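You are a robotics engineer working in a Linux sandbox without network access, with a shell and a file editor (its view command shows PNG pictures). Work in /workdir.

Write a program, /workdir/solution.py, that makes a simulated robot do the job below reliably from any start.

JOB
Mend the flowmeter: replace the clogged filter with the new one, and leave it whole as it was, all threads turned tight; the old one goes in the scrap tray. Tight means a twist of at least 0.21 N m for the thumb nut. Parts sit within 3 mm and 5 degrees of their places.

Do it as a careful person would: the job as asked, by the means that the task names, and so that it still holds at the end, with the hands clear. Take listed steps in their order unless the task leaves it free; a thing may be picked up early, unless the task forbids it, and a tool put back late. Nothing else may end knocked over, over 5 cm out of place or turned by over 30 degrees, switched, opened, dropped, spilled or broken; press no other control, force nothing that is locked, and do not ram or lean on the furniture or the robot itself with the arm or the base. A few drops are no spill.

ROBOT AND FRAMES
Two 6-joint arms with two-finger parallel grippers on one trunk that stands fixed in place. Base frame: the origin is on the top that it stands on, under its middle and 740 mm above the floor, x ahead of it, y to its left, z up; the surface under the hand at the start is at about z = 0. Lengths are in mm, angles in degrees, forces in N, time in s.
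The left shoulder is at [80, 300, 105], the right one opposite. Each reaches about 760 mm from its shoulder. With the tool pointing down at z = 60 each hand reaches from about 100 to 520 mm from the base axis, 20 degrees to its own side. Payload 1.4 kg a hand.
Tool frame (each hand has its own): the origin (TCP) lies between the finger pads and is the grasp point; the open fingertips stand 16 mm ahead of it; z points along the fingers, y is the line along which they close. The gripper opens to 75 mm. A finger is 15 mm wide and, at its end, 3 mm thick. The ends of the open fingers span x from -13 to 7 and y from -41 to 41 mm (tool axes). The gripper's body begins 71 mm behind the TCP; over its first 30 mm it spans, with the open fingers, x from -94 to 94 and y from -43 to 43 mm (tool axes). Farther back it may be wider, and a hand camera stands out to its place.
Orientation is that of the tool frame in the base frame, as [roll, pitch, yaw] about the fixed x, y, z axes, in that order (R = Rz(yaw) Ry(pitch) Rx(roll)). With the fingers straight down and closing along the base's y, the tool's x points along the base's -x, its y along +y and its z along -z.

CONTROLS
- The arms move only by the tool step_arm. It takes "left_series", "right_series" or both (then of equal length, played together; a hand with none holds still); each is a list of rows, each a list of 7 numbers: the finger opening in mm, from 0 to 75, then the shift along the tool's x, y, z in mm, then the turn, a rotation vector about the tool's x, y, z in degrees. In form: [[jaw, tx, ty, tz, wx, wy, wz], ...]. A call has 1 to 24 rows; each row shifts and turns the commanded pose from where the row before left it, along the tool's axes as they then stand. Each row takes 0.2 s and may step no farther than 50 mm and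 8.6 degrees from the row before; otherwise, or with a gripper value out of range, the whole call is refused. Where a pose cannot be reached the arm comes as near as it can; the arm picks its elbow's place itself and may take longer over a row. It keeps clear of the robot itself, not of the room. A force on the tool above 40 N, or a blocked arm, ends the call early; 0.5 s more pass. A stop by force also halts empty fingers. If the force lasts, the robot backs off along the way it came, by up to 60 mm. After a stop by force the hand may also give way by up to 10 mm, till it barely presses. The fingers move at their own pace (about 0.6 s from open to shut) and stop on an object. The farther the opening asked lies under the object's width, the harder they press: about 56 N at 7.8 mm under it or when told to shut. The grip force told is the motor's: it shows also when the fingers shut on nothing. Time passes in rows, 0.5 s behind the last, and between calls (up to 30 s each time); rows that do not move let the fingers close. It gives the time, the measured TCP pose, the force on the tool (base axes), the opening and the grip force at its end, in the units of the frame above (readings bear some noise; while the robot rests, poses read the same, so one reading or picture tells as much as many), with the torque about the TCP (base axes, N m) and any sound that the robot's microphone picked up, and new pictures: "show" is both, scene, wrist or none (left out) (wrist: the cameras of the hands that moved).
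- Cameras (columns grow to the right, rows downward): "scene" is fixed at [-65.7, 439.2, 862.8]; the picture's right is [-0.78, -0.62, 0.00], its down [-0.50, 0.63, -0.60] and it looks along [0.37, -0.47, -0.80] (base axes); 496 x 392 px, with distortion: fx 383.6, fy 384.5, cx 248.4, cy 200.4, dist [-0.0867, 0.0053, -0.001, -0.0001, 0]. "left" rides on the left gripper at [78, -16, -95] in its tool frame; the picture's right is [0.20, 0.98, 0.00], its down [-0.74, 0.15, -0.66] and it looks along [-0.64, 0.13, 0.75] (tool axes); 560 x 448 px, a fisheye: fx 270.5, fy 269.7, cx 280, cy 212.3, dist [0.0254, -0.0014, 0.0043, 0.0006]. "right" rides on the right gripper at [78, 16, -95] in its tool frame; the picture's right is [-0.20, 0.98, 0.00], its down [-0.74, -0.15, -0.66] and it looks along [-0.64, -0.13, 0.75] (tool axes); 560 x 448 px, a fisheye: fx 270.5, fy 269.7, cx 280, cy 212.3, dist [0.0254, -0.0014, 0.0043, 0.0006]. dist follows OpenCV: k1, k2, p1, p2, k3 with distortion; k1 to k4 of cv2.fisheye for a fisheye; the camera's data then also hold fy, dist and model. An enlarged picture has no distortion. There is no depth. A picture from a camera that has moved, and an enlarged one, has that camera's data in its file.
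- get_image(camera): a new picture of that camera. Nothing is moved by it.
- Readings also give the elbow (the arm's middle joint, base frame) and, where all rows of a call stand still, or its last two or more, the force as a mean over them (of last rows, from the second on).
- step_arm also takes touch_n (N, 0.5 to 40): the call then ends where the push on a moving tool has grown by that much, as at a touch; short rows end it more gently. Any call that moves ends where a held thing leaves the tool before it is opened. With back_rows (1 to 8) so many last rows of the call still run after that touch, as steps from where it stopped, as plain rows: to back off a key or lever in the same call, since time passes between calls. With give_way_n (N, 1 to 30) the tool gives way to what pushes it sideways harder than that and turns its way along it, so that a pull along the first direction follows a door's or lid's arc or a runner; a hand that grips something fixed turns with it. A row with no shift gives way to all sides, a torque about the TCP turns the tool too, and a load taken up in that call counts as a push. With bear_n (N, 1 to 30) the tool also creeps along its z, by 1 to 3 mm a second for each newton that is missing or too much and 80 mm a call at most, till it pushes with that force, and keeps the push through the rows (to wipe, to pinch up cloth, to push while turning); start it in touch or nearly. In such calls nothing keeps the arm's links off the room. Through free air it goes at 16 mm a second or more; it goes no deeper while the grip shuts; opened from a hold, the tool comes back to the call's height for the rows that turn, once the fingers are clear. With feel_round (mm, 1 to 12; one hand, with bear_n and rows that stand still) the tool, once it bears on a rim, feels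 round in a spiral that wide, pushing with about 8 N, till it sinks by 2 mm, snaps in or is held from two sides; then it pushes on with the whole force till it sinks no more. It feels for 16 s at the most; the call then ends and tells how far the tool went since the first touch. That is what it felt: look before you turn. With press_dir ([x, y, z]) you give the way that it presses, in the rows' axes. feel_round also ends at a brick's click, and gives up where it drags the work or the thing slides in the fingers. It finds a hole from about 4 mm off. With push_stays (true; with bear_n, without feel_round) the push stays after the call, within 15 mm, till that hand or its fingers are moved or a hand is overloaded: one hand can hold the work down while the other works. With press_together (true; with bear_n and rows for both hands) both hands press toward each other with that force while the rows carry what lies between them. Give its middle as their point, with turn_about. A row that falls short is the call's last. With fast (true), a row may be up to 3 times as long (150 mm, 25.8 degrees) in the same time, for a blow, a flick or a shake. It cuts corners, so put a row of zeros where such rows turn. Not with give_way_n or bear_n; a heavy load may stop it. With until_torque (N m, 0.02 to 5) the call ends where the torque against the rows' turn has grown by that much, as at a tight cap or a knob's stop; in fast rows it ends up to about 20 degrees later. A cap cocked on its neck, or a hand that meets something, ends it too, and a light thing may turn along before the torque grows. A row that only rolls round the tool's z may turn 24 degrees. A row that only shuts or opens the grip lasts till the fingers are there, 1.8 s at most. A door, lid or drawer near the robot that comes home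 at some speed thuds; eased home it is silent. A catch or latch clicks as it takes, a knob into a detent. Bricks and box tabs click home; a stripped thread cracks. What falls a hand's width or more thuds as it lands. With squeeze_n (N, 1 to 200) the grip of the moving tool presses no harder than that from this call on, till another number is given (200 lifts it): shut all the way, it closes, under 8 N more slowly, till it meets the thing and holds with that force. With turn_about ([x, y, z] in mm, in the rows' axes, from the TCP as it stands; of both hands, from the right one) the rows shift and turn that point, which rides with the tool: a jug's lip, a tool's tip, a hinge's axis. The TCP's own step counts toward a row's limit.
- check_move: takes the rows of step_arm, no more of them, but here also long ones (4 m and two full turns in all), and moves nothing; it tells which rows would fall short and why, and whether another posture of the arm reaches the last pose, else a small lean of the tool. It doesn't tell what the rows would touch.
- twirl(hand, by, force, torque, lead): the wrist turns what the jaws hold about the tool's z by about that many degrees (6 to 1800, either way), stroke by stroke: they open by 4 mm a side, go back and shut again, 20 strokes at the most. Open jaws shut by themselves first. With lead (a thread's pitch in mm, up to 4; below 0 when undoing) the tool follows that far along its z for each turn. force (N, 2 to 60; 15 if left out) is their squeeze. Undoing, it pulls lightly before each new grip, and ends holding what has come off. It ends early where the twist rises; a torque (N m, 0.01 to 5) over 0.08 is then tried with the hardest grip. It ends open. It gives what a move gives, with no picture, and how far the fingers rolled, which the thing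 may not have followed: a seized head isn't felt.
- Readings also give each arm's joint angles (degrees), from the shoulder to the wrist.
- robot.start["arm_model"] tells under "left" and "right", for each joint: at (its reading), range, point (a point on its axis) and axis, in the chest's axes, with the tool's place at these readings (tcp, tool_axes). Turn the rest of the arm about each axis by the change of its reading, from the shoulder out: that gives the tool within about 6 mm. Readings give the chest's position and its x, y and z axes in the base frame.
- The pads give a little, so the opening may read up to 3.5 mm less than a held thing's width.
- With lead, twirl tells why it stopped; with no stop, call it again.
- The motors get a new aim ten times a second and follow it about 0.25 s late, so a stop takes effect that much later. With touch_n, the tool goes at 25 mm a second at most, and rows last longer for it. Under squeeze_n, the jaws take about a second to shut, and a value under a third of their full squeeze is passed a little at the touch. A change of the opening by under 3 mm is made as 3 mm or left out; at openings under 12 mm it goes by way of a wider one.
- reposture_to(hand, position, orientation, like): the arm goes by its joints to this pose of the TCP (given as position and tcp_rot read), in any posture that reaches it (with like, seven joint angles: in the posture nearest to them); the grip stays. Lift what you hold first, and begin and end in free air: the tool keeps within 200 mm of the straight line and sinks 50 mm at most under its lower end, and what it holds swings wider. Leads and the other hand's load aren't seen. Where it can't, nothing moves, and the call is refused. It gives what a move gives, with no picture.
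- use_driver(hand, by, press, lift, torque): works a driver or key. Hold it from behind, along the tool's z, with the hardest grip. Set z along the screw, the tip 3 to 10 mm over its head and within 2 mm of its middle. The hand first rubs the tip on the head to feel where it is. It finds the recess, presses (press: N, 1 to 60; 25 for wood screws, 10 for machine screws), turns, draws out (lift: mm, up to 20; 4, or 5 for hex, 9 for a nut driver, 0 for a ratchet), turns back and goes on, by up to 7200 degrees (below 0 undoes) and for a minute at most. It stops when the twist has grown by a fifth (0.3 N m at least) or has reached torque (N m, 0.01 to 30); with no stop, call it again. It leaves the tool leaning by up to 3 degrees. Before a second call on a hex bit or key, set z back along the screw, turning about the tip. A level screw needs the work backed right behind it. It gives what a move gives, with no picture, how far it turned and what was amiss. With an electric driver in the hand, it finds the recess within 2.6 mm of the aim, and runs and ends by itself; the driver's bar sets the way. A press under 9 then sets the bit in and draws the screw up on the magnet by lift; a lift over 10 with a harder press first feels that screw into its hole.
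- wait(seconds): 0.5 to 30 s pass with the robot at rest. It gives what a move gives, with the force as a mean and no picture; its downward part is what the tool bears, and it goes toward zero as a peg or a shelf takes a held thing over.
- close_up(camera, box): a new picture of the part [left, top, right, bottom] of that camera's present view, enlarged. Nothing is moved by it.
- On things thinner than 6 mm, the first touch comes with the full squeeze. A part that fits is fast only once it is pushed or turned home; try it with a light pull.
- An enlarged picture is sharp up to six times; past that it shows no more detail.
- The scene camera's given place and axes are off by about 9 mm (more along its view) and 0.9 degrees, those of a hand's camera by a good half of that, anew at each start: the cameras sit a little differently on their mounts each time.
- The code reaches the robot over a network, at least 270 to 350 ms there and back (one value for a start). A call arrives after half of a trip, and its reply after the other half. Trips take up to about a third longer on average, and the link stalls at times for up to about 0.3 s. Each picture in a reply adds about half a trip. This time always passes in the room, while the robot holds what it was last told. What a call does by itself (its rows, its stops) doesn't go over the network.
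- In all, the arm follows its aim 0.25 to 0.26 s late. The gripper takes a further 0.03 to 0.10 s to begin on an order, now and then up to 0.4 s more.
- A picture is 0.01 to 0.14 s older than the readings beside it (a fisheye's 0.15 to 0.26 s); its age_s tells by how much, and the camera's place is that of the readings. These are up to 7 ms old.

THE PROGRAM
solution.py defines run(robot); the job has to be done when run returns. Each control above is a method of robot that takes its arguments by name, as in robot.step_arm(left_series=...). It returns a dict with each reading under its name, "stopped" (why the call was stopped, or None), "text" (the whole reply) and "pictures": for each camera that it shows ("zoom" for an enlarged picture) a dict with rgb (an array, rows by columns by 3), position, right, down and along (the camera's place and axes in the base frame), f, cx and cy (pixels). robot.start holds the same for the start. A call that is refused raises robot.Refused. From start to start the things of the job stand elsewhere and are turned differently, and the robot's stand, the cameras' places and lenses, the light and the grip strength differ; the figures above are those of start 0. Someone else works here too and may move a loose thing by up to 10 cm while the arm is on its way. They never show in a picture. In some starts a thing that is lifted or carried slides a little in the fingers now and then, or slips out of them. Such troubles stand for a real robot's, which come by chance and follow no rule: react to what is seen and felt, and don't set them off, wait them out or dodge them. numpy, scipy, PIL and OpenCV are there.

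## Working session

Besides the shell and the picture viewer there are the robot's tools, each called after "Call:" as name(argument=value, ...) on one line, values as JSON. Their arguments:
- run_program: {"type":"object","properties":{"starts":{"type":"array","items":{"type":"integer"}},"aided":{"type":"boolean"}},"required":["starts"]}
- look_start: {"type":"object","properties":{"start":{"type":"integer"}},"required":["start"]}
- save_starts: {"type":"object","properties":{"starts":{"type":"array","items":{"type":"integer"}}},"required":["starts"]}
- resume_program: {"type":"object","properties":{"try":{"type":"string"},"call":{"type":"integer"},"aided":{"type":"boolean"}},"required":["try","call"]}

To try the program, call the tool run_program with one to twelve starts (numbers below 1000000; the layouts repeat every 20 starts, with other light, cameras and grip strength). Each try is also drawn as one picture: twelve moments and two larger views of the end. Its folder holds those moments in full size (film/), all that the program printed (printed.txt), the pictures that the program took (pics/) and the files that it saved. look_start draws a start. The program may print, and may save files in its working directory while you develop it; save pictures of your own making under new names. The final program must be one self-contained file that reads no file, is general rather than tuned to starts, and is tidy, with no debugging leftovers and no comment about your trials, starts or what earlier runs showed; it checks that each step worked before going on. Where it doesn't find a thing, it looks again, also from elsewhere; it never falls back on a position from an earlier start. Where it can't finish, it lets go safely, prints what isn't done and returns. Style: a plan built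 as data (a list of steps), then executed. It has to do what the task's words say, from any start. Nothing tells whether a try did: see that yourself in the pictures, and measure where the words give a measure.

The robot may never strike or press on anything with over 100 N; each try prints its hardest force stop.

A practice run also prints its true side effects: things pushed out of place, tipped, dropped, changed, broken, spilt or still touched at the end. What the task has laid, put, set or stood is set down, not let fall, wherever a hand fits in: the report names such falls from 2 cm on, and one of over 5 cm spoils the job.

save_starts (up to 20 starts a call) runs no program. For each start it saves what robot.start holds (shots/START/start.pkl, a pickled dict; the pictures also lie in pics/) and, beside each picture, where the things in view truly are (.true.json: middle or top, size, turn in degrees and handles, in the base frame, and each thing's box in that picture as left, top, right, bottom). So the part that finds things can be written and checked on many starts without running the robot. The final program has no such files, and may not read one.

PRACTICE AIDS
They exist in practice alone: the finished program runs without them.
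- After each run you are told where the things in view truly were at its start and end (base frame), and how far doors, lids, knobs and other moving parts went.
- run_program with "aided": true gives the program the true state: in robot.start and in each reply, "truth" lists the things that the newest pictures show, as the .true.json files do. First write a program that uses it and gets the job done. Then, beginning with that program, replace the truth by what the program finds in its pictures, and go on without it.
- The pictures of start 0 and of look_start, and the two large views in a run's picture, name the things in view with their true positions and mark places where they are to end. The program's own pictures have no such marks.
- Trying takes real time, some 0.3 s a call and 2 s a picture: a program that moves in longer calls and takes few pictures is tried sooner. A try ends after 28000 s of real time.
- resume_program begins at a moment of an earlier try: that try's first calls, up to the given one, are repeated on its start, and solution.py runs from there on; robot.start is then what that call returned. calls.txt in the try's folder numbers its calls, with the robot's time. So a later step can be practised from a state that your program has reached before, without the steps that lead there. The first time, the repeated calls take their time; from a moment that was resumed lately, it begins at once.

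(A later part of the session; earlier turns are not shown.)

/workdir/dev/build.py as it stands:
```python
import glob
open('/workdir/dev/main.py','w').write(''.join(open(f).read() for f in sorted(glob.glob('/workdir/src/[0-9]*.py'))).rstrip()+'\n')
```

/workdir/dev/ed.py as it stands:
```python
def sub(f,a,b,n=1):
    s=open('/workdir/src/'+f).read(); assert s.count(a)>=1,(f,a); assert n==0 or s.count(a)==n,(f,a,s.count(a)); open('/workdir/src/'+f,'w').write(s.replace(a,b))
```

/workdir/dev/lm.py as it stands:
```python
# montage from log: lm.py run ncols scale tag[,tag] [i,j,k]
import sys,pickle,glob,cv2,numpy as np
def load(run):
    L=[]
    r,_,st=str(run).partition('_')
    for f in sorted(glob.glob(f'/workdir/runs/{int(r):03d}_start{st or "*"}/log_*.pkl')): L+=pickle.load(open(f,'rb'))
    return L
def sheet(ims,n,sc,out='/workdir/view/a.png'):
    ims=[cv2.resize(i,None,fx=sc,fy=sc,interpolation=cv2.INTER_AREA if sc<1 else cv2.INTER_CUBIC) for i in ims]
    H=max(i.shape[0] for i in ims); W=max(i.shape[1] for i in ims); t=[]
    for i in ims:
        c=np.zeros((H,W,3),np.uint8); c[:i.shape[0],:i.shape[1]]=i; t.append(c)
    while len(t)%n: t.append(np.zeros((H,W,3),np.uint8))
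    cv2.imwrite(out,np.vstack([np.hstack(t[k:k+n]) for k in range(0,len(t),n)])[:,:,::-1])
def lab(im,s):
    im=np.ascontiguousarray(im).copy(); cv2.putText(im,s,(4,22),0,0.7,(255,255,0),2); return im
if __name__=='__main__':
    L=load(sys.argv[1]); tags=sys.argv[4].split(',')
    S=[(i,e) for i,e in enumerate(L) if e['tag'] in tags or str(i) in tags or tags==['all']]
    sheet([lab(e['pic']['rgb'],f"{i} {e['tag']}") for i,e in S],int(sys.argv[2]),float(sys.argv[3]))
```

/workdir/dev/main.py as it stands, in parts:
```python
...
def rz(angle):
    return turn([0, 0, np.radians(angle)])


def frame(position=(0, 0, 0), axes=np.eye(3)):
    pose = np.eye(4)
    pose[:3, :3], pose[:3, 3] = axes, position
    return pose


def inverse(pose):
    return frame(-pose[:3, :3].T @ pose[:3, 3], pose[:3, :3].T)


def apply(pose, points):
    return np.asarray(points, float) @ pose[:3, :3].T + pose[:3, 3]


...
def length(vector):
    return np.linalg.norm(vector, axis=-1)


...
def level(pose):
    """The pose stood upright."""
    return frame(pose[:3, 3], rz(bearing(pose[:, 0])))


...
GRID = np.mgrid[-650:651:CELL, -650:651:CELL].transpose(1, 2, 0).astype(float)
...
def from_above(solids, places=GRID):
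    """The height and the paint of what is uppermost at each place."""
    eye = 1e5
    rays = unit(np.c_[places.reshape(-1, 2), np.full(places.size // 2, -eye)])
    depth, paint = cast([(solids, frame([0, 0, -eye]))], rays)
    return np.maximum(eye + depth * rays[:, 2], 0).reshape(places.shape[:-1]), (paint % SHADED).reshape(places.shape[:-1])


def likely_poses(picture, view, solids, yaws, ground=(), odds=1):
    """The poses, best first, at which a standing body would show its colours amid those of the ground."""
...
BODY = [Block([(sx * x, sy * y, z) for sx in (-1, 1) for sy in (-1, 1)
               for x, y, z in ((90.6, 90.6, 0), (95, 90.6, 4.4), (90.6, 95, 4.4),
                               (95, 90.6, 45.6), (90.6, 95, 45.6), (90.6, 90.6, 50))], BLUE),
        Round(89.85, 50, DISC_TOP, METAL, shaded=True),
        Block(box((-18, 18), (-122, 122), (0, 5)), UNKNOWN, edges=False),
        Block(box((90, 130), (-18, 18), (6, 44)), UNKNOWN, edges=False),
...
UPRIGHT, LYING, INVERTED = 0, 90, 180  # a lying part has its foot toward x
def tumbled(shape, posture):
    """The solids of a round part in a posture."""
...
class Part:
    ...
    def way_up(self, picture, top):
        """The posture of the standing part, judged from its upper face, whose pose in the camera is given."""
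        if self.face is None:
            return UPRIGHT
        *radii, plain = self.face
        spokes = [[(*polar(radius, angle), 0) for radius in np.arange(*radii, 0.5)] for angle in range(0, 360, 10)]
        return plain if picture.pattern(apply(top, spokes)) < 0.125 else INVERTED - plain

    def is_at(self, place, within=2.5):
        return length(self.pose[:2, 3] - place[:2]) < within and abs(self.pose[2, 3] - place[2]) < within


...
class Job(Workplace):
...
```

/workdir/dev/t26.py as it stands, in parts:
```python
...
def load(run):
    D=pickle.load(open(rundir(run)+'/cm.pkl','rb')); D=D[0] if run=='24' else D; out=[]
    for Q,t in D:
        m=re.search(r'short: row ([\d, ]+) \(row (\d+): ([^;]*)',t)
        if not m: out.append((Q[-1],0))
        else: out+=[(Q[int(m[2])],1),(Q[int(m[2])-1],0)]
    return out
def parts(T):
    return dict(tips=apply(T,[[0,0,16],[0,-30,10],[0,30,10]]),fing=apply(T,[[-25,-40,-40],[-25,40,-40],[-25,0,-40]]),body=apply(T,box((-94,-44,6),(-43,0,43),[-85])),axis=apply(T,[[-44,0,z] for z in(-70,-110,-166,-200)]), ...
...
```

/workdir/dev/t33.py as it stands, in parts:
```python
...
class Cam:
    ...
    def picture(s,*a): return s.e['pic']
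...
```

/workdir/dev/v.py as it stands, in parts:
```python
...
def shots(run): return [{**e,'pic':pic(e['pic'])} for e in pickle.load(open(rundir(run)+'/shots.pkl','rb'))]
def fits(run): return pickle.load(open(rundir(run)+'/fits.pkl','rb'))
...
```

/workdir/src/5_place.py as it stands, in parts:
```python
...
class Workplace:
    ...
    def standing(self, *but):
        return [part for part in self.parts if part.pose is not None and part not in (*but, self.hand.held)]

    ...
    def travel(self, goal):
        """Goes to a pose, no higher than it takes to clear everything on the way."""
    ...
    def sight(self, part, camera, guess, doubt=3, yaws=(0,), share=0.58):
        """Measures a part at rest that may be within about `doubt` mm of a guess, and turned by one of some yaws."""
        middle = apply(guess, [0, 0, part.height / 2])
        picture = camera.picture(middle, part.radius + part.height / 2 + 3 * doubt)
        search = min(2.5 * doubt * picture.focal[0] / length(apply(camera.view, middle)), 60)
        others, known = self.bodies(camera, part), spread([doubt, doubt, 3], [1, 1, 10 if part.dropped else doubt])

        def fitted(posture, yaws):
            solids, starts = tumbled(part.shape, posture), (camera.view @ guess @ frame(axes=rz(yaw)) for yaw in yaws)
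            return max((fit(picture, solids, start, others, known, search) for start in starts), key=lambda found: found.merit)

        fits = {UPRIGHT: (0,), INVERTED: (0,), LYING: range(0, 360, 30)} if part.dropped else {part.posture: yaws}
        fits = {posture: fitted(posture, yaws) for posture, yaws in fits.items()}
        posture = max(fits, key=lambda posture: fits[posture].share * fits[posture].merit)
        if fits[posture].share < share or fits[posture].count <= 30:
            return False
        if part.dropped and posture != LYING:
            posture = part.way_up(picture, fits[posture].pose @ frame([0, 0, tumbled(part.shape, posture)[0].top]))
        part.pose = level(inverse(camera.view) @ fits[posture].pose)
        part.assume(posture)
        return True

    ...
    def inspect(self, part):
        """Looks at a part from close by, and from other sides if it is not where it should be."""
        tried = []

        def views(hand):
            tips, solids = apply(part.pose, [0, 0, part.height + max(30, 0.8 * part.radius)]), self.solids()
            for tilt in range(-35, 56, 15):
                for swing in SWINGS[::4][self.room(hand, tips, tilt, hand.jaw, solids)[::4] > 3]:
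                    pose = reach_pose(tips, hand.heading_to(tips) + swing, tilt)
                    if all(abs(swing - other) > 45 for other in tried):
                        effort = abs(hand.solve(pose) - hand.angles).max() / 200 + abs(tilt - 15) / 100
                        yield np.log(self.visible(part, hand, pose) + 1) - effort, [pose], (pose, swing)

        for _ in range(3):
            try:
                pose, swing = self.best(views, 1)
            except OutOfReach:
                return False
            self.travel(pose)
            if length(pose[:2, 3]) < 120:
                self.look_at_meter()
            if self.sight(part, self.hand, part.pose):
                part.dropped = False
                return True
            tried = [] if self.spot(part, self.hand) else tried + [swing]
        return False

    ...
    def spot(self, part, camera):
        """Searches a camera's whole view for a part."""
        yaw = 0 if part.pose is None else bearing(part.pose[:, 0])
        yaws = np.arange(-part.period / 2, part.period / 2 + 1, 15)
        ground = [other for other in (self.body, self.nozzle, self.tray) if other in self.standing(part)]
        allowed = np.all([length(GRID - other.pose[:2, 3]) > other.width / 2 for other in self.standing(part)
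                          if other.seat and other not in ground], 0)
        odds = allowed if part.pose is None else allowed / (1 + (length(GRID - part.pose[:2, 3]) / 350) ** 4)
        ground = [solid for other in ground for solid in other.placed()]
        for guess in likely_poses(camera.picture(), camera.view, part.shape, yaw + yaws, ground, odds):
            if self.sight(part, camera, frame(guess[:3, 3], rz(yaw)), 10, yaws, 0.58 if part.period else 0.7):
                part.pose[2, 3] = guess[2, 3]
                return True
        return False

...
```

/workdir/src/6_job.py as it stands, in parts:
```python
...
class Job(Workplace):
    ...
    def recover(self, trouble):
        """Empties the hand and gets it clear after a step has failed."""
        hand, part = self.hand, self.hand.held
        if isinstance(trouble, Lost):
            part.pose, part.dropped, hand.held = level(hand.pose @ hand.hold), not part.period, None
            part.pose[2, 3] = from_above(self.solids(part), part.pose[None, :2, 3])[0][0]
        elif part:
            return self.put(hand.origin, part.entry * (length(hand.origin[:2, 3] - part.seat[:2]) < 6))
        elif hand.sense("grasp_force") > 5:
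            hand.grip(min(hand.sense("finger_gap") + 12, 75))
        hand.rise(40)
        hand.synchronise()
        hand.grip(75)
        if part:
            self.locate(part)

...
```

View /workdir/runs/032_start29/film.png

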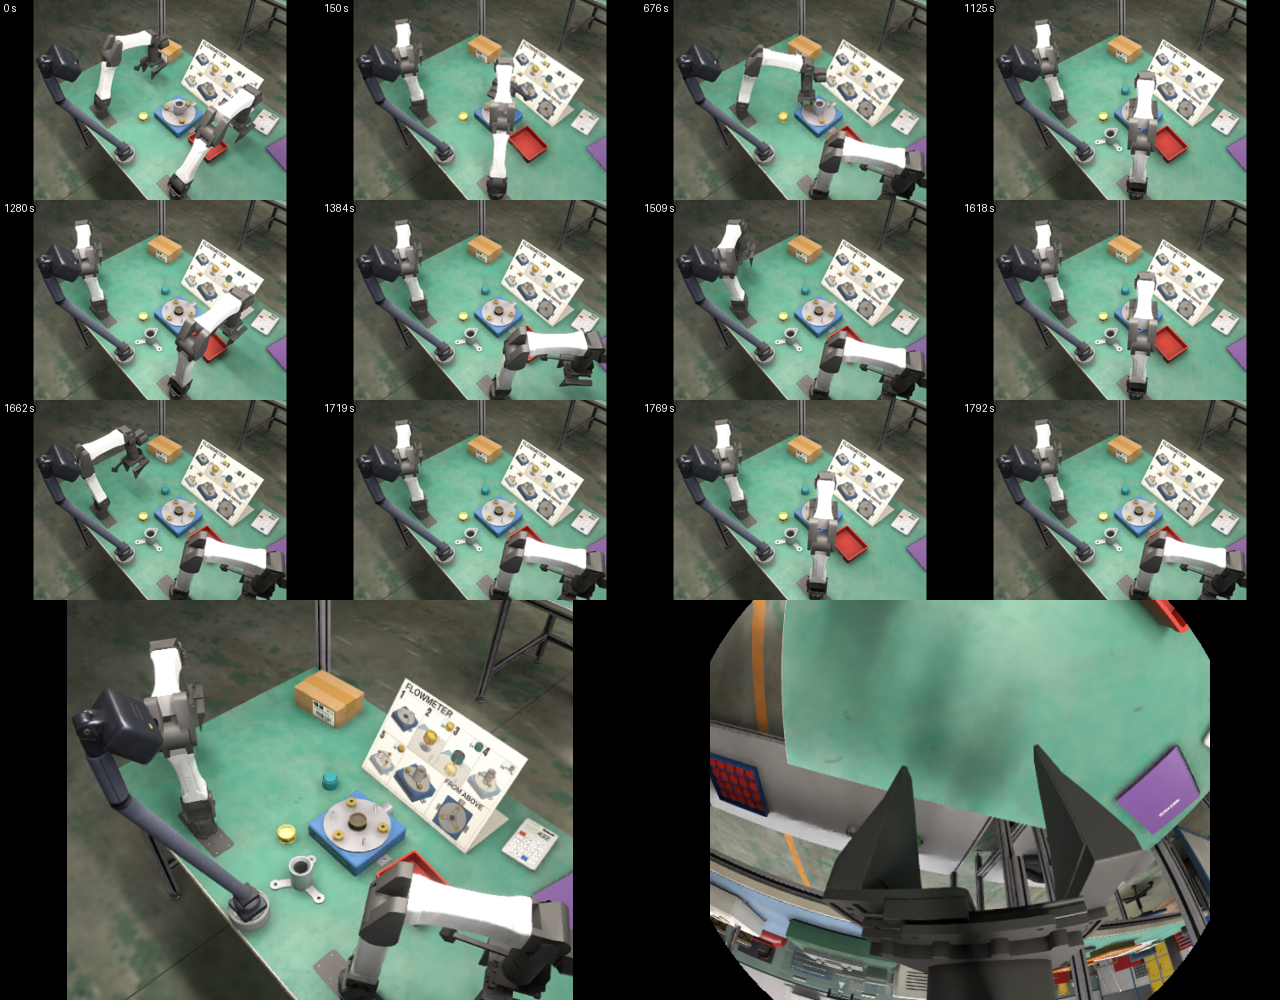

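```bash
cd /workdir; cat src/2_vision.py
```

```text
# ---------------------------------------------------------------- pictures and solids

GREEN, BLUE, METAL, BRASS, YELLOW, TEAL, BLACK, RED, DIRT, UNKNOWN = range(10)
PAINTS = np.array([[100, 165, 130], [80, 130, 200], [185, 182, 186], [185, 155, 70], [225, 195, 65],
                   [45, 115, 115], [52, 52, 50], [170, 62, 52], [100, 82, 60], [128, 128, 128]], float)
HUES = np.array([GREEN, BLUE, METAL, YELLOW, YELLOW, TEAL, DIRT, RED, DIRT, UNKNOWN])  # what each paint passes for
DARK = (BLACK, DIRT)
SHADED = 16  # added to the paint of a wall that is darker than the top beside it


def tint(rgb):
    """Red and blue against green, and brightness, on a log scale."""
    log = np.log(rgb + 14.0)
    return np.stack([log[..., 0] - log[..., 1], log[..., 2] - log[..., 1], log.mean(-1)], -1)


class Picture:
    def __init__(self, data):
        self.rgb = np.asarray(data["rgb"], np.float32)
        self.size = np.array(self.rgb.shape[1::-1])
        self.focal = np.array([data["f"], data.get("fy", data["f"])])
        self.middle = np.array([data["cx"], data["cy"]]) - 0.5
        self.fisheye = data.get("model") == "fisheye"
        self.dist = np.asarray(data.get("dist", np.zeros(5)), float)
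        u, _, v = np.linalg.svd(np.array([data["right"], data["down"], data["along"]]).T)
        self.pose = frame(data["position"], u @ v)

    def project(self, points):
        """The pixels of points in the camera's frame."""
        k = self.dist
        if self.fisheye:
            radius = np.maximum(length(points[..., :2]), 1e-9)
            angle = np.arctan2(radius, points[..., 2])
            bent = angle * np.polyval(np.r_[k[3::-1], 1], np.minimum(angle ** 2, 2))
            plane = points[..., :2] * (bent / radius)[..., None]
        else:
            plane = points[..., :2] / np.maximum(points[..., 2:], 1e-3)
            square = np.minimum((plane ** 2).sum(-1, keepdims=True), 2)
            skew = k[[3, 2]]
            plane = plane * (np.polyval([k[4], k[1], k[0], 1], square) + 2 * (plane @ skew)[..., None]) + square * skew
        return plane * self.focal + self.middle

    def rays(self, pixels):
        """The directions of pixels in the camera's frame."""
        guess = (np.asarray(pixels, float) - self.middle) / self.focal
        for _ in range(6):
            angle = np.maximum(length(guess), 1e-9)[..., None]
            sides = [guess * np.sin(angle) / angle, np.cos(angle)] if self.fisheye else [guess, np.ones_like(angle)]
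            rays = np.concatenate(sides, -1)
            guess = guess + 0.9 * np.clip((pixels - self.project(rays)) / self.focal, -0.3, 0.3)
        return unit(rays)

    def shows(self, pixels, border=3):
        inside = ((pixels > border) & (pixels < self.size - 1 - border)).all(-1)
        return inside & (length((pixels - self.middle) / self.focal) < 1.04) if self.fisheye else inside

    def colours(self, pixels):
        """The colours at a two-dimensional array of pixels."""
        return cv2.remap(self.rgb, pixels.astype(np.float32), None, cv2.INTER_LINEAR, borderMode=cv2.BORDER_REPLICATE)

    def pattern(self, points):
        """The sharpest change of brightness that is typical of rows of points in the camera's frame."""
        light = tint(self.colours(self.project(points)))[..., 2]
        return np.percentile(abs(light[:, 2:] - light[:, :-2]).max(1), 65)

    def hues(self, points):
        """The hue that shows at each of a two-dimensional array of points in the camera's frame."""
        pixels = self.project(points)
        red, blue, light = np.moveaxis(tint(self.colours(pixels)), -1, 0)
        hue, colour, bright = np.degrees(np.arctan2(blue, red)) % 360, np.hypot(red, blue), light > 4.3
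        grey = colour < np.where(bright, 0.14, 0.22)
        rules = [(~self.shows(pixels) | (points[..., 2] < 0.3 * length(points)), UNKNOWN),
                 (grey & bright, METAL), (grey, DIRT), ((hue < 20) | (hue > 328), RED), (hue < 95, UNKNOWN),
                 (hue < 165, BLUE), ((hue < 192) & (colour > 0.5), TEAL), (hue < 250, GREEN),
                 ((hue < 296) & bright & (colour > 0.3), YELLOW)]
        return np.select(*zip(*rules), DIRT)


@dataclass
class Round:
    """An upright cylinder."""
    radius: float
    bottom: float
    top: float
    paint: int
    at: np.ndarray = field(default_factory=lambda: np.zeros(2))
    edges: bool = True
    shaded: bool = False

    @property
    def corners(self):
        return np.array([[*(self.at + polar(radius, angle)), z] for radius in (self.radius / 3, self.radius)
                         for angle in range(0, 360, 30) for z in (self.bottom, self.top)])

    def moved(self, pose):
        x, y, z = apply(pose, [*self.at, 0])
        return replace(self, at=np.array([x, y]), bottom=self.bottom + z, top=self.top + z)

    def distance(self, points):
        beyond = np.stack([length(points[..., :2] - self.at) - self.radius, points[..., 2] - self.top])
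        return np.where((beyond > 0).all(0), np.hypot(*beyond), beyond.max(0))

    def hit(self, eye, rays):
        """How far each ray goes to the surface, and whether it meets a wall there."""
        off = eye[:2] - self.at
        a, b = (rays[:, :2] ** 2).sum(1) + 1e-12, rays[:, :2] @ off
        square = b * b - a * (off @ off - self.radius ** 2)
        root = np.sqrt(np.maximum(square, 0))
        ends = (np.array([[self.bottom], [self.top]]) - eye[2]) / np.where(abs(rays[:, 2]) < 1e-9, 1e-9, rays[:, 2])
        wall, cap = (-b - root) / a, ends.min(0)
        enter, leave = np.maximum(wall, cap), np.minimum((root - b) / a, ends.max(0))
        return np.where((square > 0) & (enter < leave) & (enter > 0), enter, np.inf), wall > cap

    def outline(self, eye, spacing):
        """Points on the edges that face the eye, each with the edge's direction."""
        angles = np.linspace(0, 2 * np.pi, int(np.clip(2 * np.pi * self.radius / spacing, 12, 240)), endpoint=False)
        out = np.c_[np.cos(angles), np.sin(angles)]
        off, rows = eye[:2] - self.at, []
        for z, open_end in ((self.bottom, eye[2] < self.bottom), (self.top, eye[2] > self.top)):
            rim = np.c_[self.at + self.radius * out, np.full(len(out), z), -out[:, 1], out[:, 0], 0 * angles]
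            rows.extend(rim[(out @ off > self.radius) | open_end])
        if length(off) > self.radius:
            side = np.degrees(np.arccos(self.radius / length(off)))
            for angle in (bearing(off) - side, bearing(off) + side):
                foot = self.at + polar(self.radius, angle)
                rows.extend([*foot, z, 0, 0, 1] for z in np.arange(self.bottom + spacing / 2, self.top, spacing))
        return np.reshape(rows, (-1, 6))


class Block:
    """The convex hull of some corners."""

    def __init__(self, corners, paint, edges=True, shaded=False):
        self.corners, self.paint, self.edges, self.shaded = np.array(corners, float), paint, edges, shaded
        hull = ConvexHull(self.corners)
        self.faces, self.walls = hull.equations, hull.equations[:, 2] < 0.9
        self.links = np.array([(i, j, *np.delete(hull.simplices[i], k))
                               for i, around in enumerate(hull.neighbors) for k, j in enumerate(around) if i < j])

    def moved(self, pose):
        return Block(apply(pose, self.corners), self.paint, self.edges, self.shaded)

    def distance(self, points):
        return (points @ self.faces[:, :3].T + self.faces[:, 3]).max(-1)

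    def hit(self, eye, rays):
        slope = rays @ self.faces[:, :3].T
        depth = -(self.faces @ np.r_[eye, 1]) / np.where(abs(slope) < 1e-9, 1e-9, slope)
        entries = np.where(slope <= -1e-9, depth, -np.inf)
        enter, leave = entries.max(1), np.where(slope > -1e-9, depth, np.inf).min(1)
        return np.where((enter < leave) & (enter > 0), enter, np.inf), self.walls[entries.argmax(1)]

    def outline(self, eye, spacing):
        facing, rows = (self.faces @ np.r_[eye, 1] > 0) * (1 + (self.walls & self.shaded)), []
        for _, _, i, j in self.links[facing[self.links[:, 0]] != facing[self.links[:, 1]]]:
            edge = self.corners[j] - self.corners[i]
            steps = np.arange(spacing / 2, length(edge), spacing)
            rows.extend(np.c_[self.corners[i] + np.outer(steps, unit(edge)), np.tile(unit(edge), (len(steps), 1))])
        return np.reshape(rows, (-1, 6))


def cast(bodies, rays):
    """The depth and the paint that each ray meets among (solids, pose in the camera) pairs."""
    depth, paint = np.full(len(rays), np.inf), np.full(len(rays), GREEN)
    for solids, pose in bodies:
        eye, local = inverse(pose)[:3, 3], rays @ pose[:3, :3]
        for solid in solids:
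            reach, wall = solid.hit(eye, local)
            nearer = reach < depth
            depth[nearer], paint[nearer] = reach[nearer], solid.paint + SHADED * (wall[nearer] & solid.shaded)
    return depth, paint


# ---------------------------------------------------------------- fitting outlines

class Outline:
    """The places where a body at a pose should show a change of colour in a picture."""

    def __init__(self, picture, solids, pose, others):
        eye = inverse(pose)[:3, 3]
        spacing = 5 * max(length(eye), 60) / picture.focal[0]
        edges = [(solid.outline(eye, spacing), solid.paint) for solid in solids if solid.edges]
        rows = np.vstack([np.c_[edge, np.full(len(edge), paint)] for edge, paint in edges])
        seen = apply(pose, rows[:, :3])
        rows = rows[picture.shows(picture.project(seen), 5) & (seen[:, 2] > 5)]
        points, own = rows[:, :3], rows[:, 6]
        pixels = picture.project(apply(pose, points))
        along = unit(picture.project(apply(pose, points + 0.05 * rows[:, 3:6])) - pixels)
        normals = along[:, ::-1] * [-1, 1]
        probes = pixels + np.array([-2.5, -0.4, 0, 0.4, 2.5])[:, None, None] * normals
        depth, paint = (a.reshape(5, -1) for a in cast([(solids, pose)] + others, picture.rays(probes.reshape(-1, 2))))
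        keep = (depth[2] > length(apply(pose, points)) - 2.5) & (paint != UNKNOWN).all(0) & (paint[1] != paint[3])
        keep &= (paint[[1, 3]] % SHADED == own).any(0)
        for far, near, other in (paint[[0, 1, 3]], paint[[4, 3, 1]]):
            keep &= (far == near) | ((near == other + SHADED) & (far == BLUE))
        self.picture, self.pose = picture, pose
        self.points, self.pixels, self.normals = points[keep], pixels[keep], normals[keep]
        self.before, self.after = paint[1][keep], paint[3][keep]

    def scan(self, reach):
        """Across each edge: the offsets, the colours there, and how well their change fits."""
        offsets = np.arange(-reach - 4, reach + 4.01, 0.5)
        pixels = self.pixels[:, None] + offsets[:, None] * self.normals[:, None]
        along = (self.normals[:, ::-1] * [1, -1])[:, None]
        colours = np.mean([self.picture.colours(pixels + k * along) for k in (-1.5, -0.5, 0.5, 1.5)], 0)
        before, after = self.before % SHADED, self.after % SHADED
        wanted = tint(PAINTS[after]) - tint(PAINTS[before])
        wanted[:, 2] *= np.isin(before, DARK) | np.isin(after, DARK)
        wanted[:, 2] += 0.45 * (before == after) * np.sign(self.before - self.after)
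        change = 7.5 * gaussian_filter1d(tint(colours), 2.4, axis=1, order=1, mode="nearest")
        match = (change * wanted[:, None]).sum(-1) / (wanted ** 2).sum(-1)[:, None]
        stray = length((change - match[..., None] * wanted[:, None])[..., :2]) / length(wanted)[:, None]
        score = np.clip(match - 0.3 * stray, -0.15, 1) + 0.5 * np.tanh(length(change) / 0.3)
        return offsets, colours, score * self.picture.shows(pixels, 1)

    def errors(self, reach):
        """How many pixels off each edge is seen, and whether it is seen at all."""
        offsets, colours, score = self.scan(reach)
        score = score * ((score >= np.roll(score, 1, 1)) & (score >= np.roll(score, -1, 1)) & (abs(offsets) <= reach))
        best = np.argmax(score * np.exp(-(offsets / reach) ** 2), 1)
        rows = np.arange(len(best))
        window = colours[rows[:, None], np.clip(best[:, None] + np.arange(-6, 7), 0, len(offsets) - 1)]
        first = window[:, :3].mean(1, keepdims=True)
        step = window[:, -3:].mean(1, keepdims=True) - first
        level = ((window - first) * step).sum(-1) / ((step ** 2).sum(-1) + 1e-6)
        return offsets[best] + 0.5 * (0.5 - np.clip(level[:, 2:-2], -0.2, 1.2)).sum(1), score[rows, best] > 0.25

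    def best_shift(self, reach):
        """The shift in the picture that puts most of the outline on fitting edges."""
        offsets, _, score = self.scan(reach * 1.3)
        score = gaussian_filter1d(np.clip(score - 0.2, 0, 0.9), 2 + reach / 6, axis=1)
        shifts = np.mgrid[-reach:reach:41j, -reach:reach:41j].reshape(2, -1).T
        shifts = shifts[length(shifts) <= reach]
        index = np.round((shifts @ self.normals.T - offsets[0]) * 2).astype(int)
        votes = score[np.arange(len(score)), index].sum(1)
        return shifts[np.argmax(votes * (1 - 0.25 * (length(shifts) / reach) ** 2))]

    def slopes(self):
        """How each edge moves across itself with a twist of the body."""
        steps = np.diag([1e-2] * 3 + [1e-4] * 3)
        moved = [self.picture.project(apply(self.pose @ twist(step), self.points)) for step in steps]
        return ((np.array(moved) - self.pixels) * self.normals).sum(-1).T / steps.diagonal()


@dataclass
class Fit:
    pose: np.ndarray
    information: np.ndarray = None
    share: float = 0.0  # of the outline that lies on edges of the picture
    count: int = 0

    @property
    def merit(self):
        return self.share * self.count


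def fit(picture, solids, guess, others, known, search):
    """Fits a body's pose in the camera, starting from a guess that is up to `search` pixels off."""
    def refined(pose, reaches):
        for reach in reaches:
            outline = Outline(picture, solids, pose, others)
            if len(outline.points) < 12:
                return Fit(guess)
            (errors, seen), slopes = outline.errors(reach), outline.slopes()
            so_far, step = untwist(inverse(guess) @ pose), np.zeros(6)
            for width in reach / np.array([2, 3, 4, 4]):
                weights = seen / (1 + ((errors - slopes @ step) / width) ** 2) ** 2 / (1.2 if reach > 3 else 0.8) ** 2
                information = slopes.T @ (slopes * weights[:, None])
                step = np.linalg.solve(information + known, slopes.T @ (weights * errors) - known @ so_far)
            pose = pose @ twist(step)
        good = seen & (abs(errors - slopes @ step) < np.sqrt(max(picture.focal[0] / 270, 1)))
        return Fit(pose, information, good.mean(), good.sum())

    starts, first = [guess], Outline(picture, solids, guess, others)
    if len(first.points) >= 12 and search > 6:
        middle = first.pixels.mean(0)
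        rays = picture.rays(np.array([middle, middle + first.best_shift(search)]))
        starts.append(frame(axes=turn(np.cross(*rays))) @ guess)
    reaches = [reach for reach in (12, 8) if reach < 0.6 * search] + [5, 4, 3, 2.5]
    return max((refined(start, reaches) for start in starts), key=lambda found: found.merit)


# ---------------------------------------------------------------- searching the table

CELL = 5
GRID = np.mgrid[-650:651:CELL, -650:651:CELL].transpose(1, 2, 0).astype(float)
TABLE = np.pad(GRID, ((0, 0), (0, 0), (0, 1)))


def from_above(solids, places=GRID):
    """The height and the paint of what is uppermost at each place."""
    eye = 1e5
    rays = unit(np.c_[places.reshape(-1, 2), np.full(places.size // 2, -eye)])
    depth, paint = cast([(solids, frame([0, 0, -eye]))], rays)
    return np.maximum(eye + depth * rays[:, 2], 0).reshape(places.shape[:-1]), (paint % SHADED).reshape(places.shape[:-1])


def likely_poses(picture, view, solids, yaws, ground=(), odds=1):
    """The poses, best first, at which a standing body would show its colours amid those of the ground."""
    @cache
    def hues(height):
        return picture.hues(apply(view, np.dstack([GRID, floor + height])))

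    def count(mask, seen):
        return cv2.filter2D(np.float32(seen), -1, np.float32(mask), borderType=cv2.BORDER_CONSTANT)

    floor, backdrop = from_above(ground)
    reach = int(max(length(solid.corners[:, :2]).max() for solid in solids) / CELL) + 5
    middle, scores = slice(len(GRID) // 2 - reach, len(GRID) // 2 + reach + 1), []
    for yaw in yaws:
        height, paint = from_above([solid.moved(frame(axes=rz(yaw))) for solid in solids], GRID[middle, middle])
        height = np.round(height / 12) * 12
        around = cv2.dilate(np.uint8(paint != GREEN), np.ones((7, 7))) & (paint == GREEN)
        score = count(around, (hues(0) == HUES[backdrop]) | (hues(height.max()) == HUES[backdrop])) / around.sum()
        for own in set(paint.ravel()) - {GREEN, UNKNOWN}:
            mask = paint == own
            score *= sum(count(mask & (height == z), hues(z) == HUES[own]) for z in set(height[mask])) / mask.sum()
        scores.append(score * odds)
    best, poses = np.max(scores, 0), []
    while best.max() > max(0.08, np.max(scores) / 3) and len(poses) < 3:
        cell = np.unravel_index(best.argmax(), best.shape)
        poses.append(frame([*GRID[cell], floor[cell]], rz(yaws[np.argmax([score[cell] for score in scores])])))
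        best[length(GRID - GRID[cell]) < reach * CELL] = 0
    return poses


class Camera:
    """A camera that stands still."""

    def __init__(self, robot, name):
        self.robot, self.name = robot, name
        self.lens = Picture(robot.start["pictures"][name])
        self.mount = inverse(self.lens.pose)

    @property
    def view(self):
        """The world in the camera's frame."""
        return self.mount

    def riders(self, *but):
        """The bodies that move with the camera."""
        return []

    def picture(self, around=None, radius=0):
        """The whole view, or a close-up of a ball round a point of the world."""
        if around is None:
            return Picture(self.robot.get_image(camera=self.name)["pictures"][self.name])
        point = apply(self.view, around)
        half = np.clip(radius * self.lens.focal[0] / length(point), 30, 170)
        middle = np.clip(self.lens.project(point), half, self.lens.size - half)
        return self.close_up([*(middle - half), *(middle + half)])

    def close_up(self, corners):
        return Picture(self.robot.close_up(camera=self.name, box=[int(v) for v in corners])["pictures"]["zoom"])
```

```bash
cd /workdir; n=$(grep -n "INJECTED" runs/032_start32/trace.txt | tail -1 | cut -d: -f1); sed -n "$((n-3)),$((n+40))p" runs/032_start32/trace.txt | grep -v "allows\|use$\|look_at_meter True\|travel" | cut -c1-170; cat runs/032_start32/printed.txt; ls runs/032_start29/pics | tail -5; ls dev
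```

```text
 556.1  put
 557.5   check_hold True #57 share 0.88 n 98 [-32.5 -59.1  96.5] lean 0.7 yaw 0.3 hold [ 1.5 -0.  22.2] err[-0.6  0.9 -0.6] yaw -36.0 tilt 0
 561.7   !! INJECTED DROP thumb nut 3 [  1.5 -56.3 158.2] lean 32
 563.0   !! ["left joints allow a turn about the tool's z of: [80.0, -160.0]", 'heard: thud']
 564.4   EXC grip Lost('the thumb nut 3 slipped from the fingers')
 564.4   EXC put Lost('the thumb nut 3 slipped from the fingers')
 564.4  recover
 566.9   synchronise [-0.2 -0.5  0.3 -0.3 -0.2  0.1]
 568.4   grip (75,) 74.8 0.0
 568.4   locate thumb nut 3
 568.4    best left [-20]
 573.5    sight thumb nut 3 left False #72 share 0.03 n 5 P0
 573.5    spot thumb nut 3
 573.5     pattern 0.614
 573.5     sight thumb nut 3 left True #86 share 0.57 n 39 P180 [-11.6 -40.2  63.1] -22.3 err[-2.6  0.8  1. ] yaw -81.0 tilt 164
 573.5    best left [80]
 589.5    sight thumb nut 3 left True #101 share 0.27 n 51 P90 [ -8.5 -40.4  55.1] 44.9 err[ 0.5  0.6 -0.9] yaw -81.0 tilt 164
 589.5  locate thumb nut 3
 589.5   best left [100]
 598.8   sight thumb nut 3 left False #103 share 0.51 n 62 P90
 598.8   spot thumb nut 3
 598.8    sight thumb nut 3 left False #104 share 0.61 n 50 P90
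 598.8    sight thumb nut 3 left False #105 share 0.64 n 16 P90
 598.8    sight thumb nut 3 left False #106 share 0.00 n 0 P90
 598.8   best left [-80]
 614.2   sight thumb nut 3 left False #108 share 0.24 n 36 P90
 614.2   spot thumb nut 3
 614.2    sight thumb nut 3 left False #109 share 0.34 n 32 P90
 614.2    sight thumb nut 3 left False #110 share 0.00 n 0 P90
 614.2    sight thumb nut 3 left False #111 share 0.08 n 3 P90
Trouble: the thumb nut 3 slipped from the fingers
Trouble: neither hand can get there
Trouble: neither hand can get there
Trouble: neither hand can get there
Trouble: neither hand can get there
Trouble: neither hand can get there
NOT DONE take off thumb nut 3
997_zoom.png
998_zoom.json
998_zoom.png
999_scene.json
999_scene.png
__pycache__
build.py
cal.pkl
dbg.py
dims.py
dims2.py
ed.py
g.py
hand.py
holds.py
kin.py
lm.py
main.py
mock.py
models.py
mont.py
sol_go.py
sum.py
survey.py
t1.py
t10.py
t11.py
t12.py
t13.py
t14.py
t15.py
t16.py
t17.py
t2.py
t20.py
t21.py
t22.py
t23.py
t24.py
t25.py
t26.py
t27.py
t3.py
t30.py
t31.py
t32.py
t33.py
t4.py
t5.py
t6.py
t7.py
t8.py
t9.py
tc8.pkl
v.py
vis.py
w.py
x.py
```

```bash
cd /workdir; cp -r src src_032; cat dev/ed.py; cat dev/t33.py | head -40; cat > /tmp/e1.py <<'EOF'
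import sys; sys.path.insert(0,'/workdir/dev')
from ed import sub
sub('5_place.py','''        if fits[posture].share < share or fits[posture].count <= 30:
            return False
''','''        found, twins = fits[posture], (other for other in self.standing(part) if other.shape is part.shape)
        pose = level(inverse(camera.view) @ found.pose)
        if found.share < share or found.count <= 30 or any(twin.is_at(pose[:3, 3], part.radius) for twin in twins):
            return False
''')
sub('5_place.py','''            posture = part.way_up(picture, fits[posture].pose @ frame([0, 0, tumbled(part.shape, posture)[0].top]))
        part.pose = level(inverse(camera.view) @ fits[posture].pose)
''','''            posture = part.way_up(picture, found.pose @ frame([0, 0, tumbled(part.shape, posture)[0].top]))
        part.pose = pose
''')
sub('5_place.py','''        tried = []

        def views(hand):
            tips, solids = apply(part.pose, [0, 0, part.height + max(30, 0.8 * part.radius)]), self.solids()
''','''        tried, above = [], max(30, 0.8 * part.radius)

        def views(hand):
            tips, solids = part.pose[:3, 3] + [0, 0, part.height + above], self.solids()
''')
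sub('5_place.py','''            except OutOfReach:
                return False
            self.travel(pose)''','''            except OutOfReach:
                above += 40
                continue
            self.travel(pose)''')
sub('5_place.py','''        for guess in likely_poses(camera.picture(), camera.view, part.shape, yaw + yaws, ground, odds):
''','''        solids = part.shape[:1] if part.dropped else part.shape
        for guess in likely_poses(camera.picture(), camera.view, solids, yaw + yaws, ground, odds):
''')
sub('6_job.py','''            part.pose[2, 3] = from_above(self.solids(part), part.pose[None, :2, 3])[0][0]
''','''            part.pose[2, 3] = from_above(self.solids(part), part.pose[None, :2, 3])[0][0]
            for nut in self.nuts:
                nut.dropped |= not nut.over_seat
''')
EOF
python3 /tmp/e1.py && python3 dev/build.py
```

```text
def sub(f,a,b,n=1):
    s=open('/workdir/src/'+f).read(); assert s.count(a)>=1,(f,a); assert n==0 or s.count(a)==n,(f,a,s.count(a)); open('/workdir/src/'+f,'w').write(s.replace(a,b))
# posture test on collected shots
import sys; sys.path.insert(0,'dev')
from v import *
import main as M
class R: start=pickle.load(open('shots/0/start.pkl','rb'))
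job=Job(R); parts={p.name:p for p in job.parts}
class Cam:
    def __init__(s,e): s.view=e['view']; s.e=e
    def picture(s,*a): return s.e['pic']
_p=Picture.pattern; _f=M.fit; L=[]; F=[]
Picture.pattern=lambda p,x:(L.append(_p(p,x)),L[-1])[1]
M.fit=lambda *a:(F.append(_f(*a)),F[-1])[1]
rng=np.random.default_rng(0)
for run in sys.argv[1].split(','):
    rows={}
    for i,e in enumerate(shots(run)):
        t=e['tag']
        if t[2]=='whole' or t[2]=='scene' and e['pic'].size[0]==496: continue
        p=parts[t[0]]; p.assume(0); p.dropped=True; job.bodies=lambda *a:e['others']; L.clear(); F.clear()
        g=frame([*e['pose'][:2,3]+rng.normal(0,2,2),0],rz(rng.uniform(0,360)))
        ok=job.sight(p,Cam(e),g,10 if t[2]=='scene' else 3)
        s='UL I'[p.posture//90+(p.posture==180)] if ok else '-'
        txt='%s%s %d/%d/%d'%('' if s==t[1] else '*',s,100*F[0].share,100*F[1].share,100*max(F[2:],key=lambda f:f.merit).share)+(' p%.2f'%L[0] if L else '')+(' y%d'%wrapped(bearing(p.pose[:,0])-bearing(e['pose'][:,0])) if s=='L' else '')
        rows.setdefault((t[0][-6:],t[1]),[]).append(txt)
    for k,v in rows.items(): print(run,*k,'|',' | '.join(v))
```

```bash
cd /workdir; cat > dev/t34.py <<'EOF'
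# search test on collected whole-view shots
import sys; sys.path.insert(0,'dev')
from v import *
class R: start=pickle.load(open('shots/0/start.pkl','rb'))
job=Job(R); parts={p.name:p for p in job.parts}
for run in sys.argv[1].split(','):
    for i,e in enumerate(shots(run)):
        t=e['tag']
        if not(t[2]=='whole' or t[2]=='scene' and e['pic'].size[0]==496): continue
        p=parts[t[0]]; out=[]
        if 'straight' not in p.name: continue
        for solids in (p.shape,p.shape[:1]):
            G=likely_poses(e['pic'],e['view'],solids,[0],BODY,1/(1+(length(GRID-e['pose'][:2,3])/350)**4))
            out.append([int(length(g[:2,3]-e['pose'][:2,3])) for g in G])
        print(run,t,out)
EOF
python3 dev/t34.py 29_27,29_29,29_30,31_25,31_31,31_32
```

```text
29_27 ('flow straightener', 'U', 'whole') [[], []]
29_27 ('flow straightener', 'U', 'scene') [[12], [31]]
29_27 ('flow straightener', 'U', 'scene') [[6], [31]]
29_27 ('flow straightener', 'L', 'whole') [[], [5]]
29_27 ('flow straightener', 'L', 'scene') [[], [33, 11]]
29_27 ('flow straightener', 'L', 'scene') [[], [28, 16]]
29_27 ('flow straightener', 'I', 'whole') [[], []]
29_27 ('flow straightener', 'I', 'scene') [[], [11, 57]]
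29_27 ('flow straightener', 'I', 'scene') [[], [11, 57]]
29_29 ('flow straightener', 'U', 'whole') [[4], [4]]
29_29 ('flow straightener', 'U', 'scene') [[14], [35]]
29_29 ('flow straightener', 'U', 'scene') [[11], [35]]
29_29 ('flow straightener', 'L', 'whole') [[], [2]]
29_29 ('flow straightener', 'L', 'scene') [[], [13, 35]]
29_29 ('flow straightener', 'L', 'scene') [[], [7]]
29_29 ('flow straightener', 'I', 'whole') [[], [4]]
29_29 ('flow straightener', 'I', 'scene') [[], [11, 48]]
29_29 ('flow straightener', 'I', 'scene') [[], [11, 48]]
```

```bash
cd /workdir; cat > /tmp/e2.py <<'EOF'
import sys; sys.path.insert(0,'/workdir/dev')
from ed import sub
sub('5_place.py','''        solids = part.shape[:1] if part.dropped else part.shape
        for guess in likely_poses(camera.picture(), camera.view, solids, yaw + yaws, ground, odds):
            if self.sight(part, camera, frame(guess[:3, 3], rz(yaw)), 10, yaws, 0.58 if part.period else 0.7):
                part.pose[2, 3] = guess[2, 3]
                return True
''','''        picture = camera.picture()
        for posture in (UPRIGHT, INVERTED) if part.dropped else (part.posture,):
            for guess in likely_poses(picture, camera.view, tumbled(part.shape, posture), yaw + yaws, ground, odds):
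                if self.sight(part, camera, frame(guess[:3, 3], rz(yaw)), 10, yaws, 0.58 if part.period else 0.7):
                    part.pose[2, 3] = guess[2, 3]
                    return True
''')
EOF
python3 /tmp/e2.py && python3 dev/build.py; cat dev/sol_go.py; cp dev/sol_go.py solution.py; grep -n "Lost\|EXC\|INJ" runs/032_start38/trace.txt | cut -c1-150 | head -30; cat dev/sum.py
```

```text
import sys; sys.path.insert(0,'/workdir/dev')
from w import *
def run(robot): go(robot)
364: 917.2   !! INJECTED DROP clogged filter [  -1.8 -318.5   97.4] lean 47
365: 919.9   EXC grip Lost('the clogged filter slipped from the fingers')
366: 919.9   EXC put Lost('the clogged filter slipped from the fingers')
515:1116.6   EXC move Lost('the inlet nozzle slipped from the fingers')
516:1116.6   EXC travel Lost('the inlet nozzle slipped from the fingers')
517:1116.6   EXC put Lost('the inlet nozzle slipped from the fingers')
614:1241.6   !! INJECTED DROP thumb nut 1 [ 66.2  -2.2 163.6] lean 37
615:1244.7   EXC grip Lost('the thumb nut 1 slipped from the fingers')
616:1244.7   EXC put Lost('the thumb nut 1 slipped from the fingers')
671:1327.1   !! INJECTED DROP thumb nut 1 [ 62.7   3.6 162. ] lean 40
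672:1329.6   EXC grip Lost('the thumb nut 1 slipped from the fingers')
673:1329.6   EXC put Lost('the thumb nut 1 slipped from the fingers')
851:1766.6   EXC take Failed('the thumb nut 3 does not come off')
880:1799.8   EXC take Failed('the thumb nut 3 does not come off')
909:1832.8   EXC take Failed('the thumb nut 3 does not come off')
938:1865.3   EXC take Failed('the thumb nut 3 does not come off')
967:1900.7   EXC take Failed('the thumb nut 3 does not come off')
996:1935.7   EXC take Failed('the thumb nut 3 does not come off')
# python3 dev/sum.py RUN : odd lines of the traces
import sys,glob,re
for d in sorted(glob.glob(f'/workdir/runs/{int(sys.argv[1]):03d}_start{sys.argv[2] if len(sys.argv)>2 else "*"}')):
    L=open(d+'/trace.txt').read().split('\n'); print('#####',d.split('/')[-1],L[-2].strip()[:70]); step=''; tz=[]; fs={}; last=''
    for l in L:
        if 'MARK' in l: step=re.search(r'\((\w+)',l)[1]+' c'+re.search(r'call (\d+)',l)[1]
        elif '!!' in l or ('EXC' in l and l.split('(',1)[-1]!=last):
            last=l.split('(',1)[-1]
            if 'left the tool' in l and int(step.split()[0])>=14 and 'EXC' not in l: tz.append('S')
            else: print(' ',step,re.sub(' +',' ',l)[:150])
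        elif 'move tz' in l: tz.append(l.split('tz ')[1].split()[0])
        elif 'tighten' in l: tz.append('|')
        elif ' False ' in l: k=step.split()[0]+':'+l.split()[1][:5]; fs[k]=fs.get(k,0)+1
    E=[max(abs(float(x)) for x in m[1].split()) for l in L if (m:=re.search(r'err\[([^\]]*)\]',l)) and 'tray' not in l]
    print('  unseen',fs,'err>2.5:',sum(e>2.5 for e in E),'of',len(E)); print('  tz',' '.join(tz)[:400])
```

```bash
cd /workdir; sed -n '498,545p' runs/032_start38/trace.txt | grep -v "allows\|use$\|look_at_meter True" | cut -c1-170; grep -n "sight thumb nut 3" runs/032_start38/trace.txt | cut -c1-150 | sed -n '5,22p'
```

```text
1083.7   best left [-20]
1093.6   travel left [-156.  -190.   139.5] off [ 2.3  0.9 -0.2] lag [ 0.3  0.4 -0.7  0.2  0.4  0.4]
1095.1   sight inlet nozzle left True #308 share 0.89 n 155 P0 [-156.  -189.7   -0.4] -38.1 err[-0.6 -0.2 -0.4] yaw -38.0 tilt 0
1095.1  stand_up inlet nozzle
1095.1  take inlet nozzle
1095.1   best left [ 15.  -76.9 -39. ]
1098.7   grip (70,) 69.4 0.0
1101.2   travel left [-156.  -189.7   90.6] off [-0.2 -1.4 -0.8] lag [ 0.2  0.4 -0.7  0.4  0.1  0.4]
1102.6   sight inlet nozzle left True #309 share 0.88 n 186 P0 [-155.1 -189.4   -0.5] -38.1 err[ 0.3  0.1 -0.5] yaw -38.0 tilt 0
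1107.1   ease_down [-155.1 -189.4   44.5] off [ 0.2 -0.5 -0.1]
1108.5   grip (0, 45) 56.9 46.5
1110.0   slide [-155.1 -189.4   55.5] off [-0.3  3.7 -7.4] F [-0.2, 0.6, -3.1]
1111.1   slide [-155.1 -189.4   57.5] off [-0.4  3.7 -8.8] F [-0.6, -0.2, -3.2]
1111.1  put
1112.5   check_hold True #310 share 0.81 n 211 [-155.9 -183.9    4.1] lean 1.2 yaw -38.0 hold [13.6 -0.  58.9] err[ 0.7 -0.1 -0.2] yaw -38.0 tilt 1
1116.6   !! step_arm stopped in row 8 (left hand): the held thing left the tool; the commanded pose is now the measured one ["left joints allow a turn about the tool's z 
1116.6   EXC move Lost('the inlet nozzle slipped from the fingers')
1116.6   EXC travel Lost('the inlet nozzle slipped from the fingers')
1116.6   EXC put Lost('the inlet nozzle slipped from the fingers')
1116.6  recover
1119.1   synchronise [ 0.  -0.6 -0.2  0.2  0.1  0.1]
1120.5   grip (75,) 74.9 0.1
1120.5   locate inlet nozzle
1120.5    best left [-20]
1124.0    travel left [-155.6 -186.3  139.6] off [0.9 1.5 6.5] lag [-0.  -0.1 -0.2  0.2  0.2  0.2]
1125.4    sight inlet nozzle left False #311 share 0.22 n 41 P0
1125.4    spot inlet nozzle
1125.4     sight inlet nozzle left True #320 share 0.38 n 60 P0 [-155.8 -175.5   -0.5] -43.9 err[-0.6 -0.3 -0.5] yaw -44.0 tilt 0
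1125.4    best left [-40]
1132.5    travel left [-155.8 -175.5  139.6] off [-1.   0.1 -0. ] lag [ 0.1 -0.2 -0.1  0.   0.2  0.2]
1133.9    sight inlet nozzle left True #321 share 0.91 n 167 P0 [-155.  -174.9   -0.4] -43.7 err[ 0.3  0.4 -0.4] yaw -44.0 tilt 0
1133.9  locate flow straightener
1133.9   best left [-20]
1138.8   travel left [ -0.2  -1.3 137.4] off [-1.  -1.   0.6] lag [ 0.1  0.1 -0.3  0.2  0.   0. ]
1140.2   sight flow straightener left True #323 share 0.94 n 309 P0 [ 0.2 -0.9 73.6] 0.0 err[ 0.2  0.1 -0.4] yaw 1.0 tilt 0
1140.2  stand_up flow straightener
1140.2  lies_at thumb nut 1
1140.2   sight thumb nut 1 left True #325 share 0.83 n 111 P0 [34.  59.4 56. ] 45.8 err[-0.   0.4 -0.1] yaw -9.0 tilt 0
1140.2  lies_at thumb nut 2
1140.2   sight thumb nut 2 left True #327 share 0.80 n 97 P0 [-67.2  -0.2  56. ] 45.4 err[-0.2 -0.2 -0.1] yaw 212.0 tilt 0
1140.2  lies_at thumb nut 3
240: 717.5   sight thumb nut 3 left True #183 share 0.94 n 152 P0 [ 33.  -58.3  56.2] 18.1 err[-0.  -0.3  0.1] yaw 191.0 tilt 0
285: 785.2   sight thumb nut 3 left True #196 share 0.90 n 122 P0 [ 32.7 -58.1  56.2] 18.1 err[-0.3 -0.1  0.1] yaw 191.0 tilt 0
337: 872.4   sight thumb nut 3 right True #237 share 0.88 n 117 P0 [ 32.8 -58.3  56.1] 18.1 err[-0.2 -0.3 -0. ] yaw 191.0 tilt 0
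398: 956.2   sight thumb nut 3 right True #277 share 0.78 n 58 P0 [ 32.9 -58.2  56. ] 18.1 err[-0.1 -0.2 -0.1] yaw 191.0 tilt 0
447:1025.8   sight thumb nut 3 left True #292 share 0.95 n 147 P0 [ 33.  -58.1  56.2] 18.1 err[ 0.  -0.1  0.1] yaw 191.0 tilt 0
495:1083.7   sight thumb nut 3 left True #307 share 0.89 n 122 P0 [ 32.8 -58.1  56.3] 18.1 err[-0.2 -0.1  0.2] yaw 191.0 tilt 0
547:1140.2   sight thumb nut 3 left True #329 share 0.94 n 105 P0 [ 31.  -55.3  59.3] 18.1 err[-2.   2.7  3.2] yaw 191.0 tilt 0
825:1724.1   sight thumb nut 3 left False #528 share 0.07 n 12 P0
827:1724.1    sight thumb nut 3 left True #529 share 0.86 n 32 P0 [-34.1  58.3  62.6] 18.1 err[-0.1 -0.7  0.5] yaw 136.0 tilt 0
832:1734.0   sight thumb nut 3 left True #531 share 0.86 n 88 P0 [-33.8  58.6  62.2] 18.1 err[ 0.2 -0.4  0.1] yaw 136.0 tilt 0
838:1742.1   sight thumb nut 3 left True #533 share 0.97 n 138 P0 [-34.   58.5  62.6] 18.1 err[ 0.  -0.5  0.5] yaw 136.0 tilt 0
846:1757.3   sight thumb nut 3 left True #535 share 0.92 n 98 P0 [-33.9  58.7  62.1] 18.1 err[ 0.1 -0.3  0. ] yaw 136.0 tilt 0
861:1775.6   sight thumb nut 3 left True #537 share 0.79 n 81 P0 [-33.9  59.   62.4] 18.1 err[ 0.1 -0.   0.3] yaw 136.0 tilt 0
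867:1781.8   sight thumb nut 3 left True #539 share 0.98 n 94 P0 [-33.7  58.4  62. ] 18.1 err[ 0.3 -0.6 -0.1] yaw 136.0 tilt 0
875:1790.3   sight thumb nut 3 left True #541 share 0.92 n 100 P0 [-33.9  59.2  62.5] 18.1 err[0.1 0.2 0.4] yaw 136.0 tilt 0
890:1809.2   sight thumb nut 3 left True #543 share 0.96 n 96 P0 [-33.8  58.5  62. ] 18.1 err[ 0.2 -0.5 -0.1] yaw 136.0 tilt 0
896:1814.6   sight thumb nut 3 left True #545 share 0.94 n 94 P0 [-33.8  58.7  62.6] 18.1 err[ 0.2 -0.3  0.5] yaw 136.0 tilt 0
904:1823.4   sight thumb nut 3 left True #547 share 0.93 n 99 P0 [-33.8  59.2  62.4] 18.1 err[0.2 0.2 0.3] yaw 136.0 tilt 0
```

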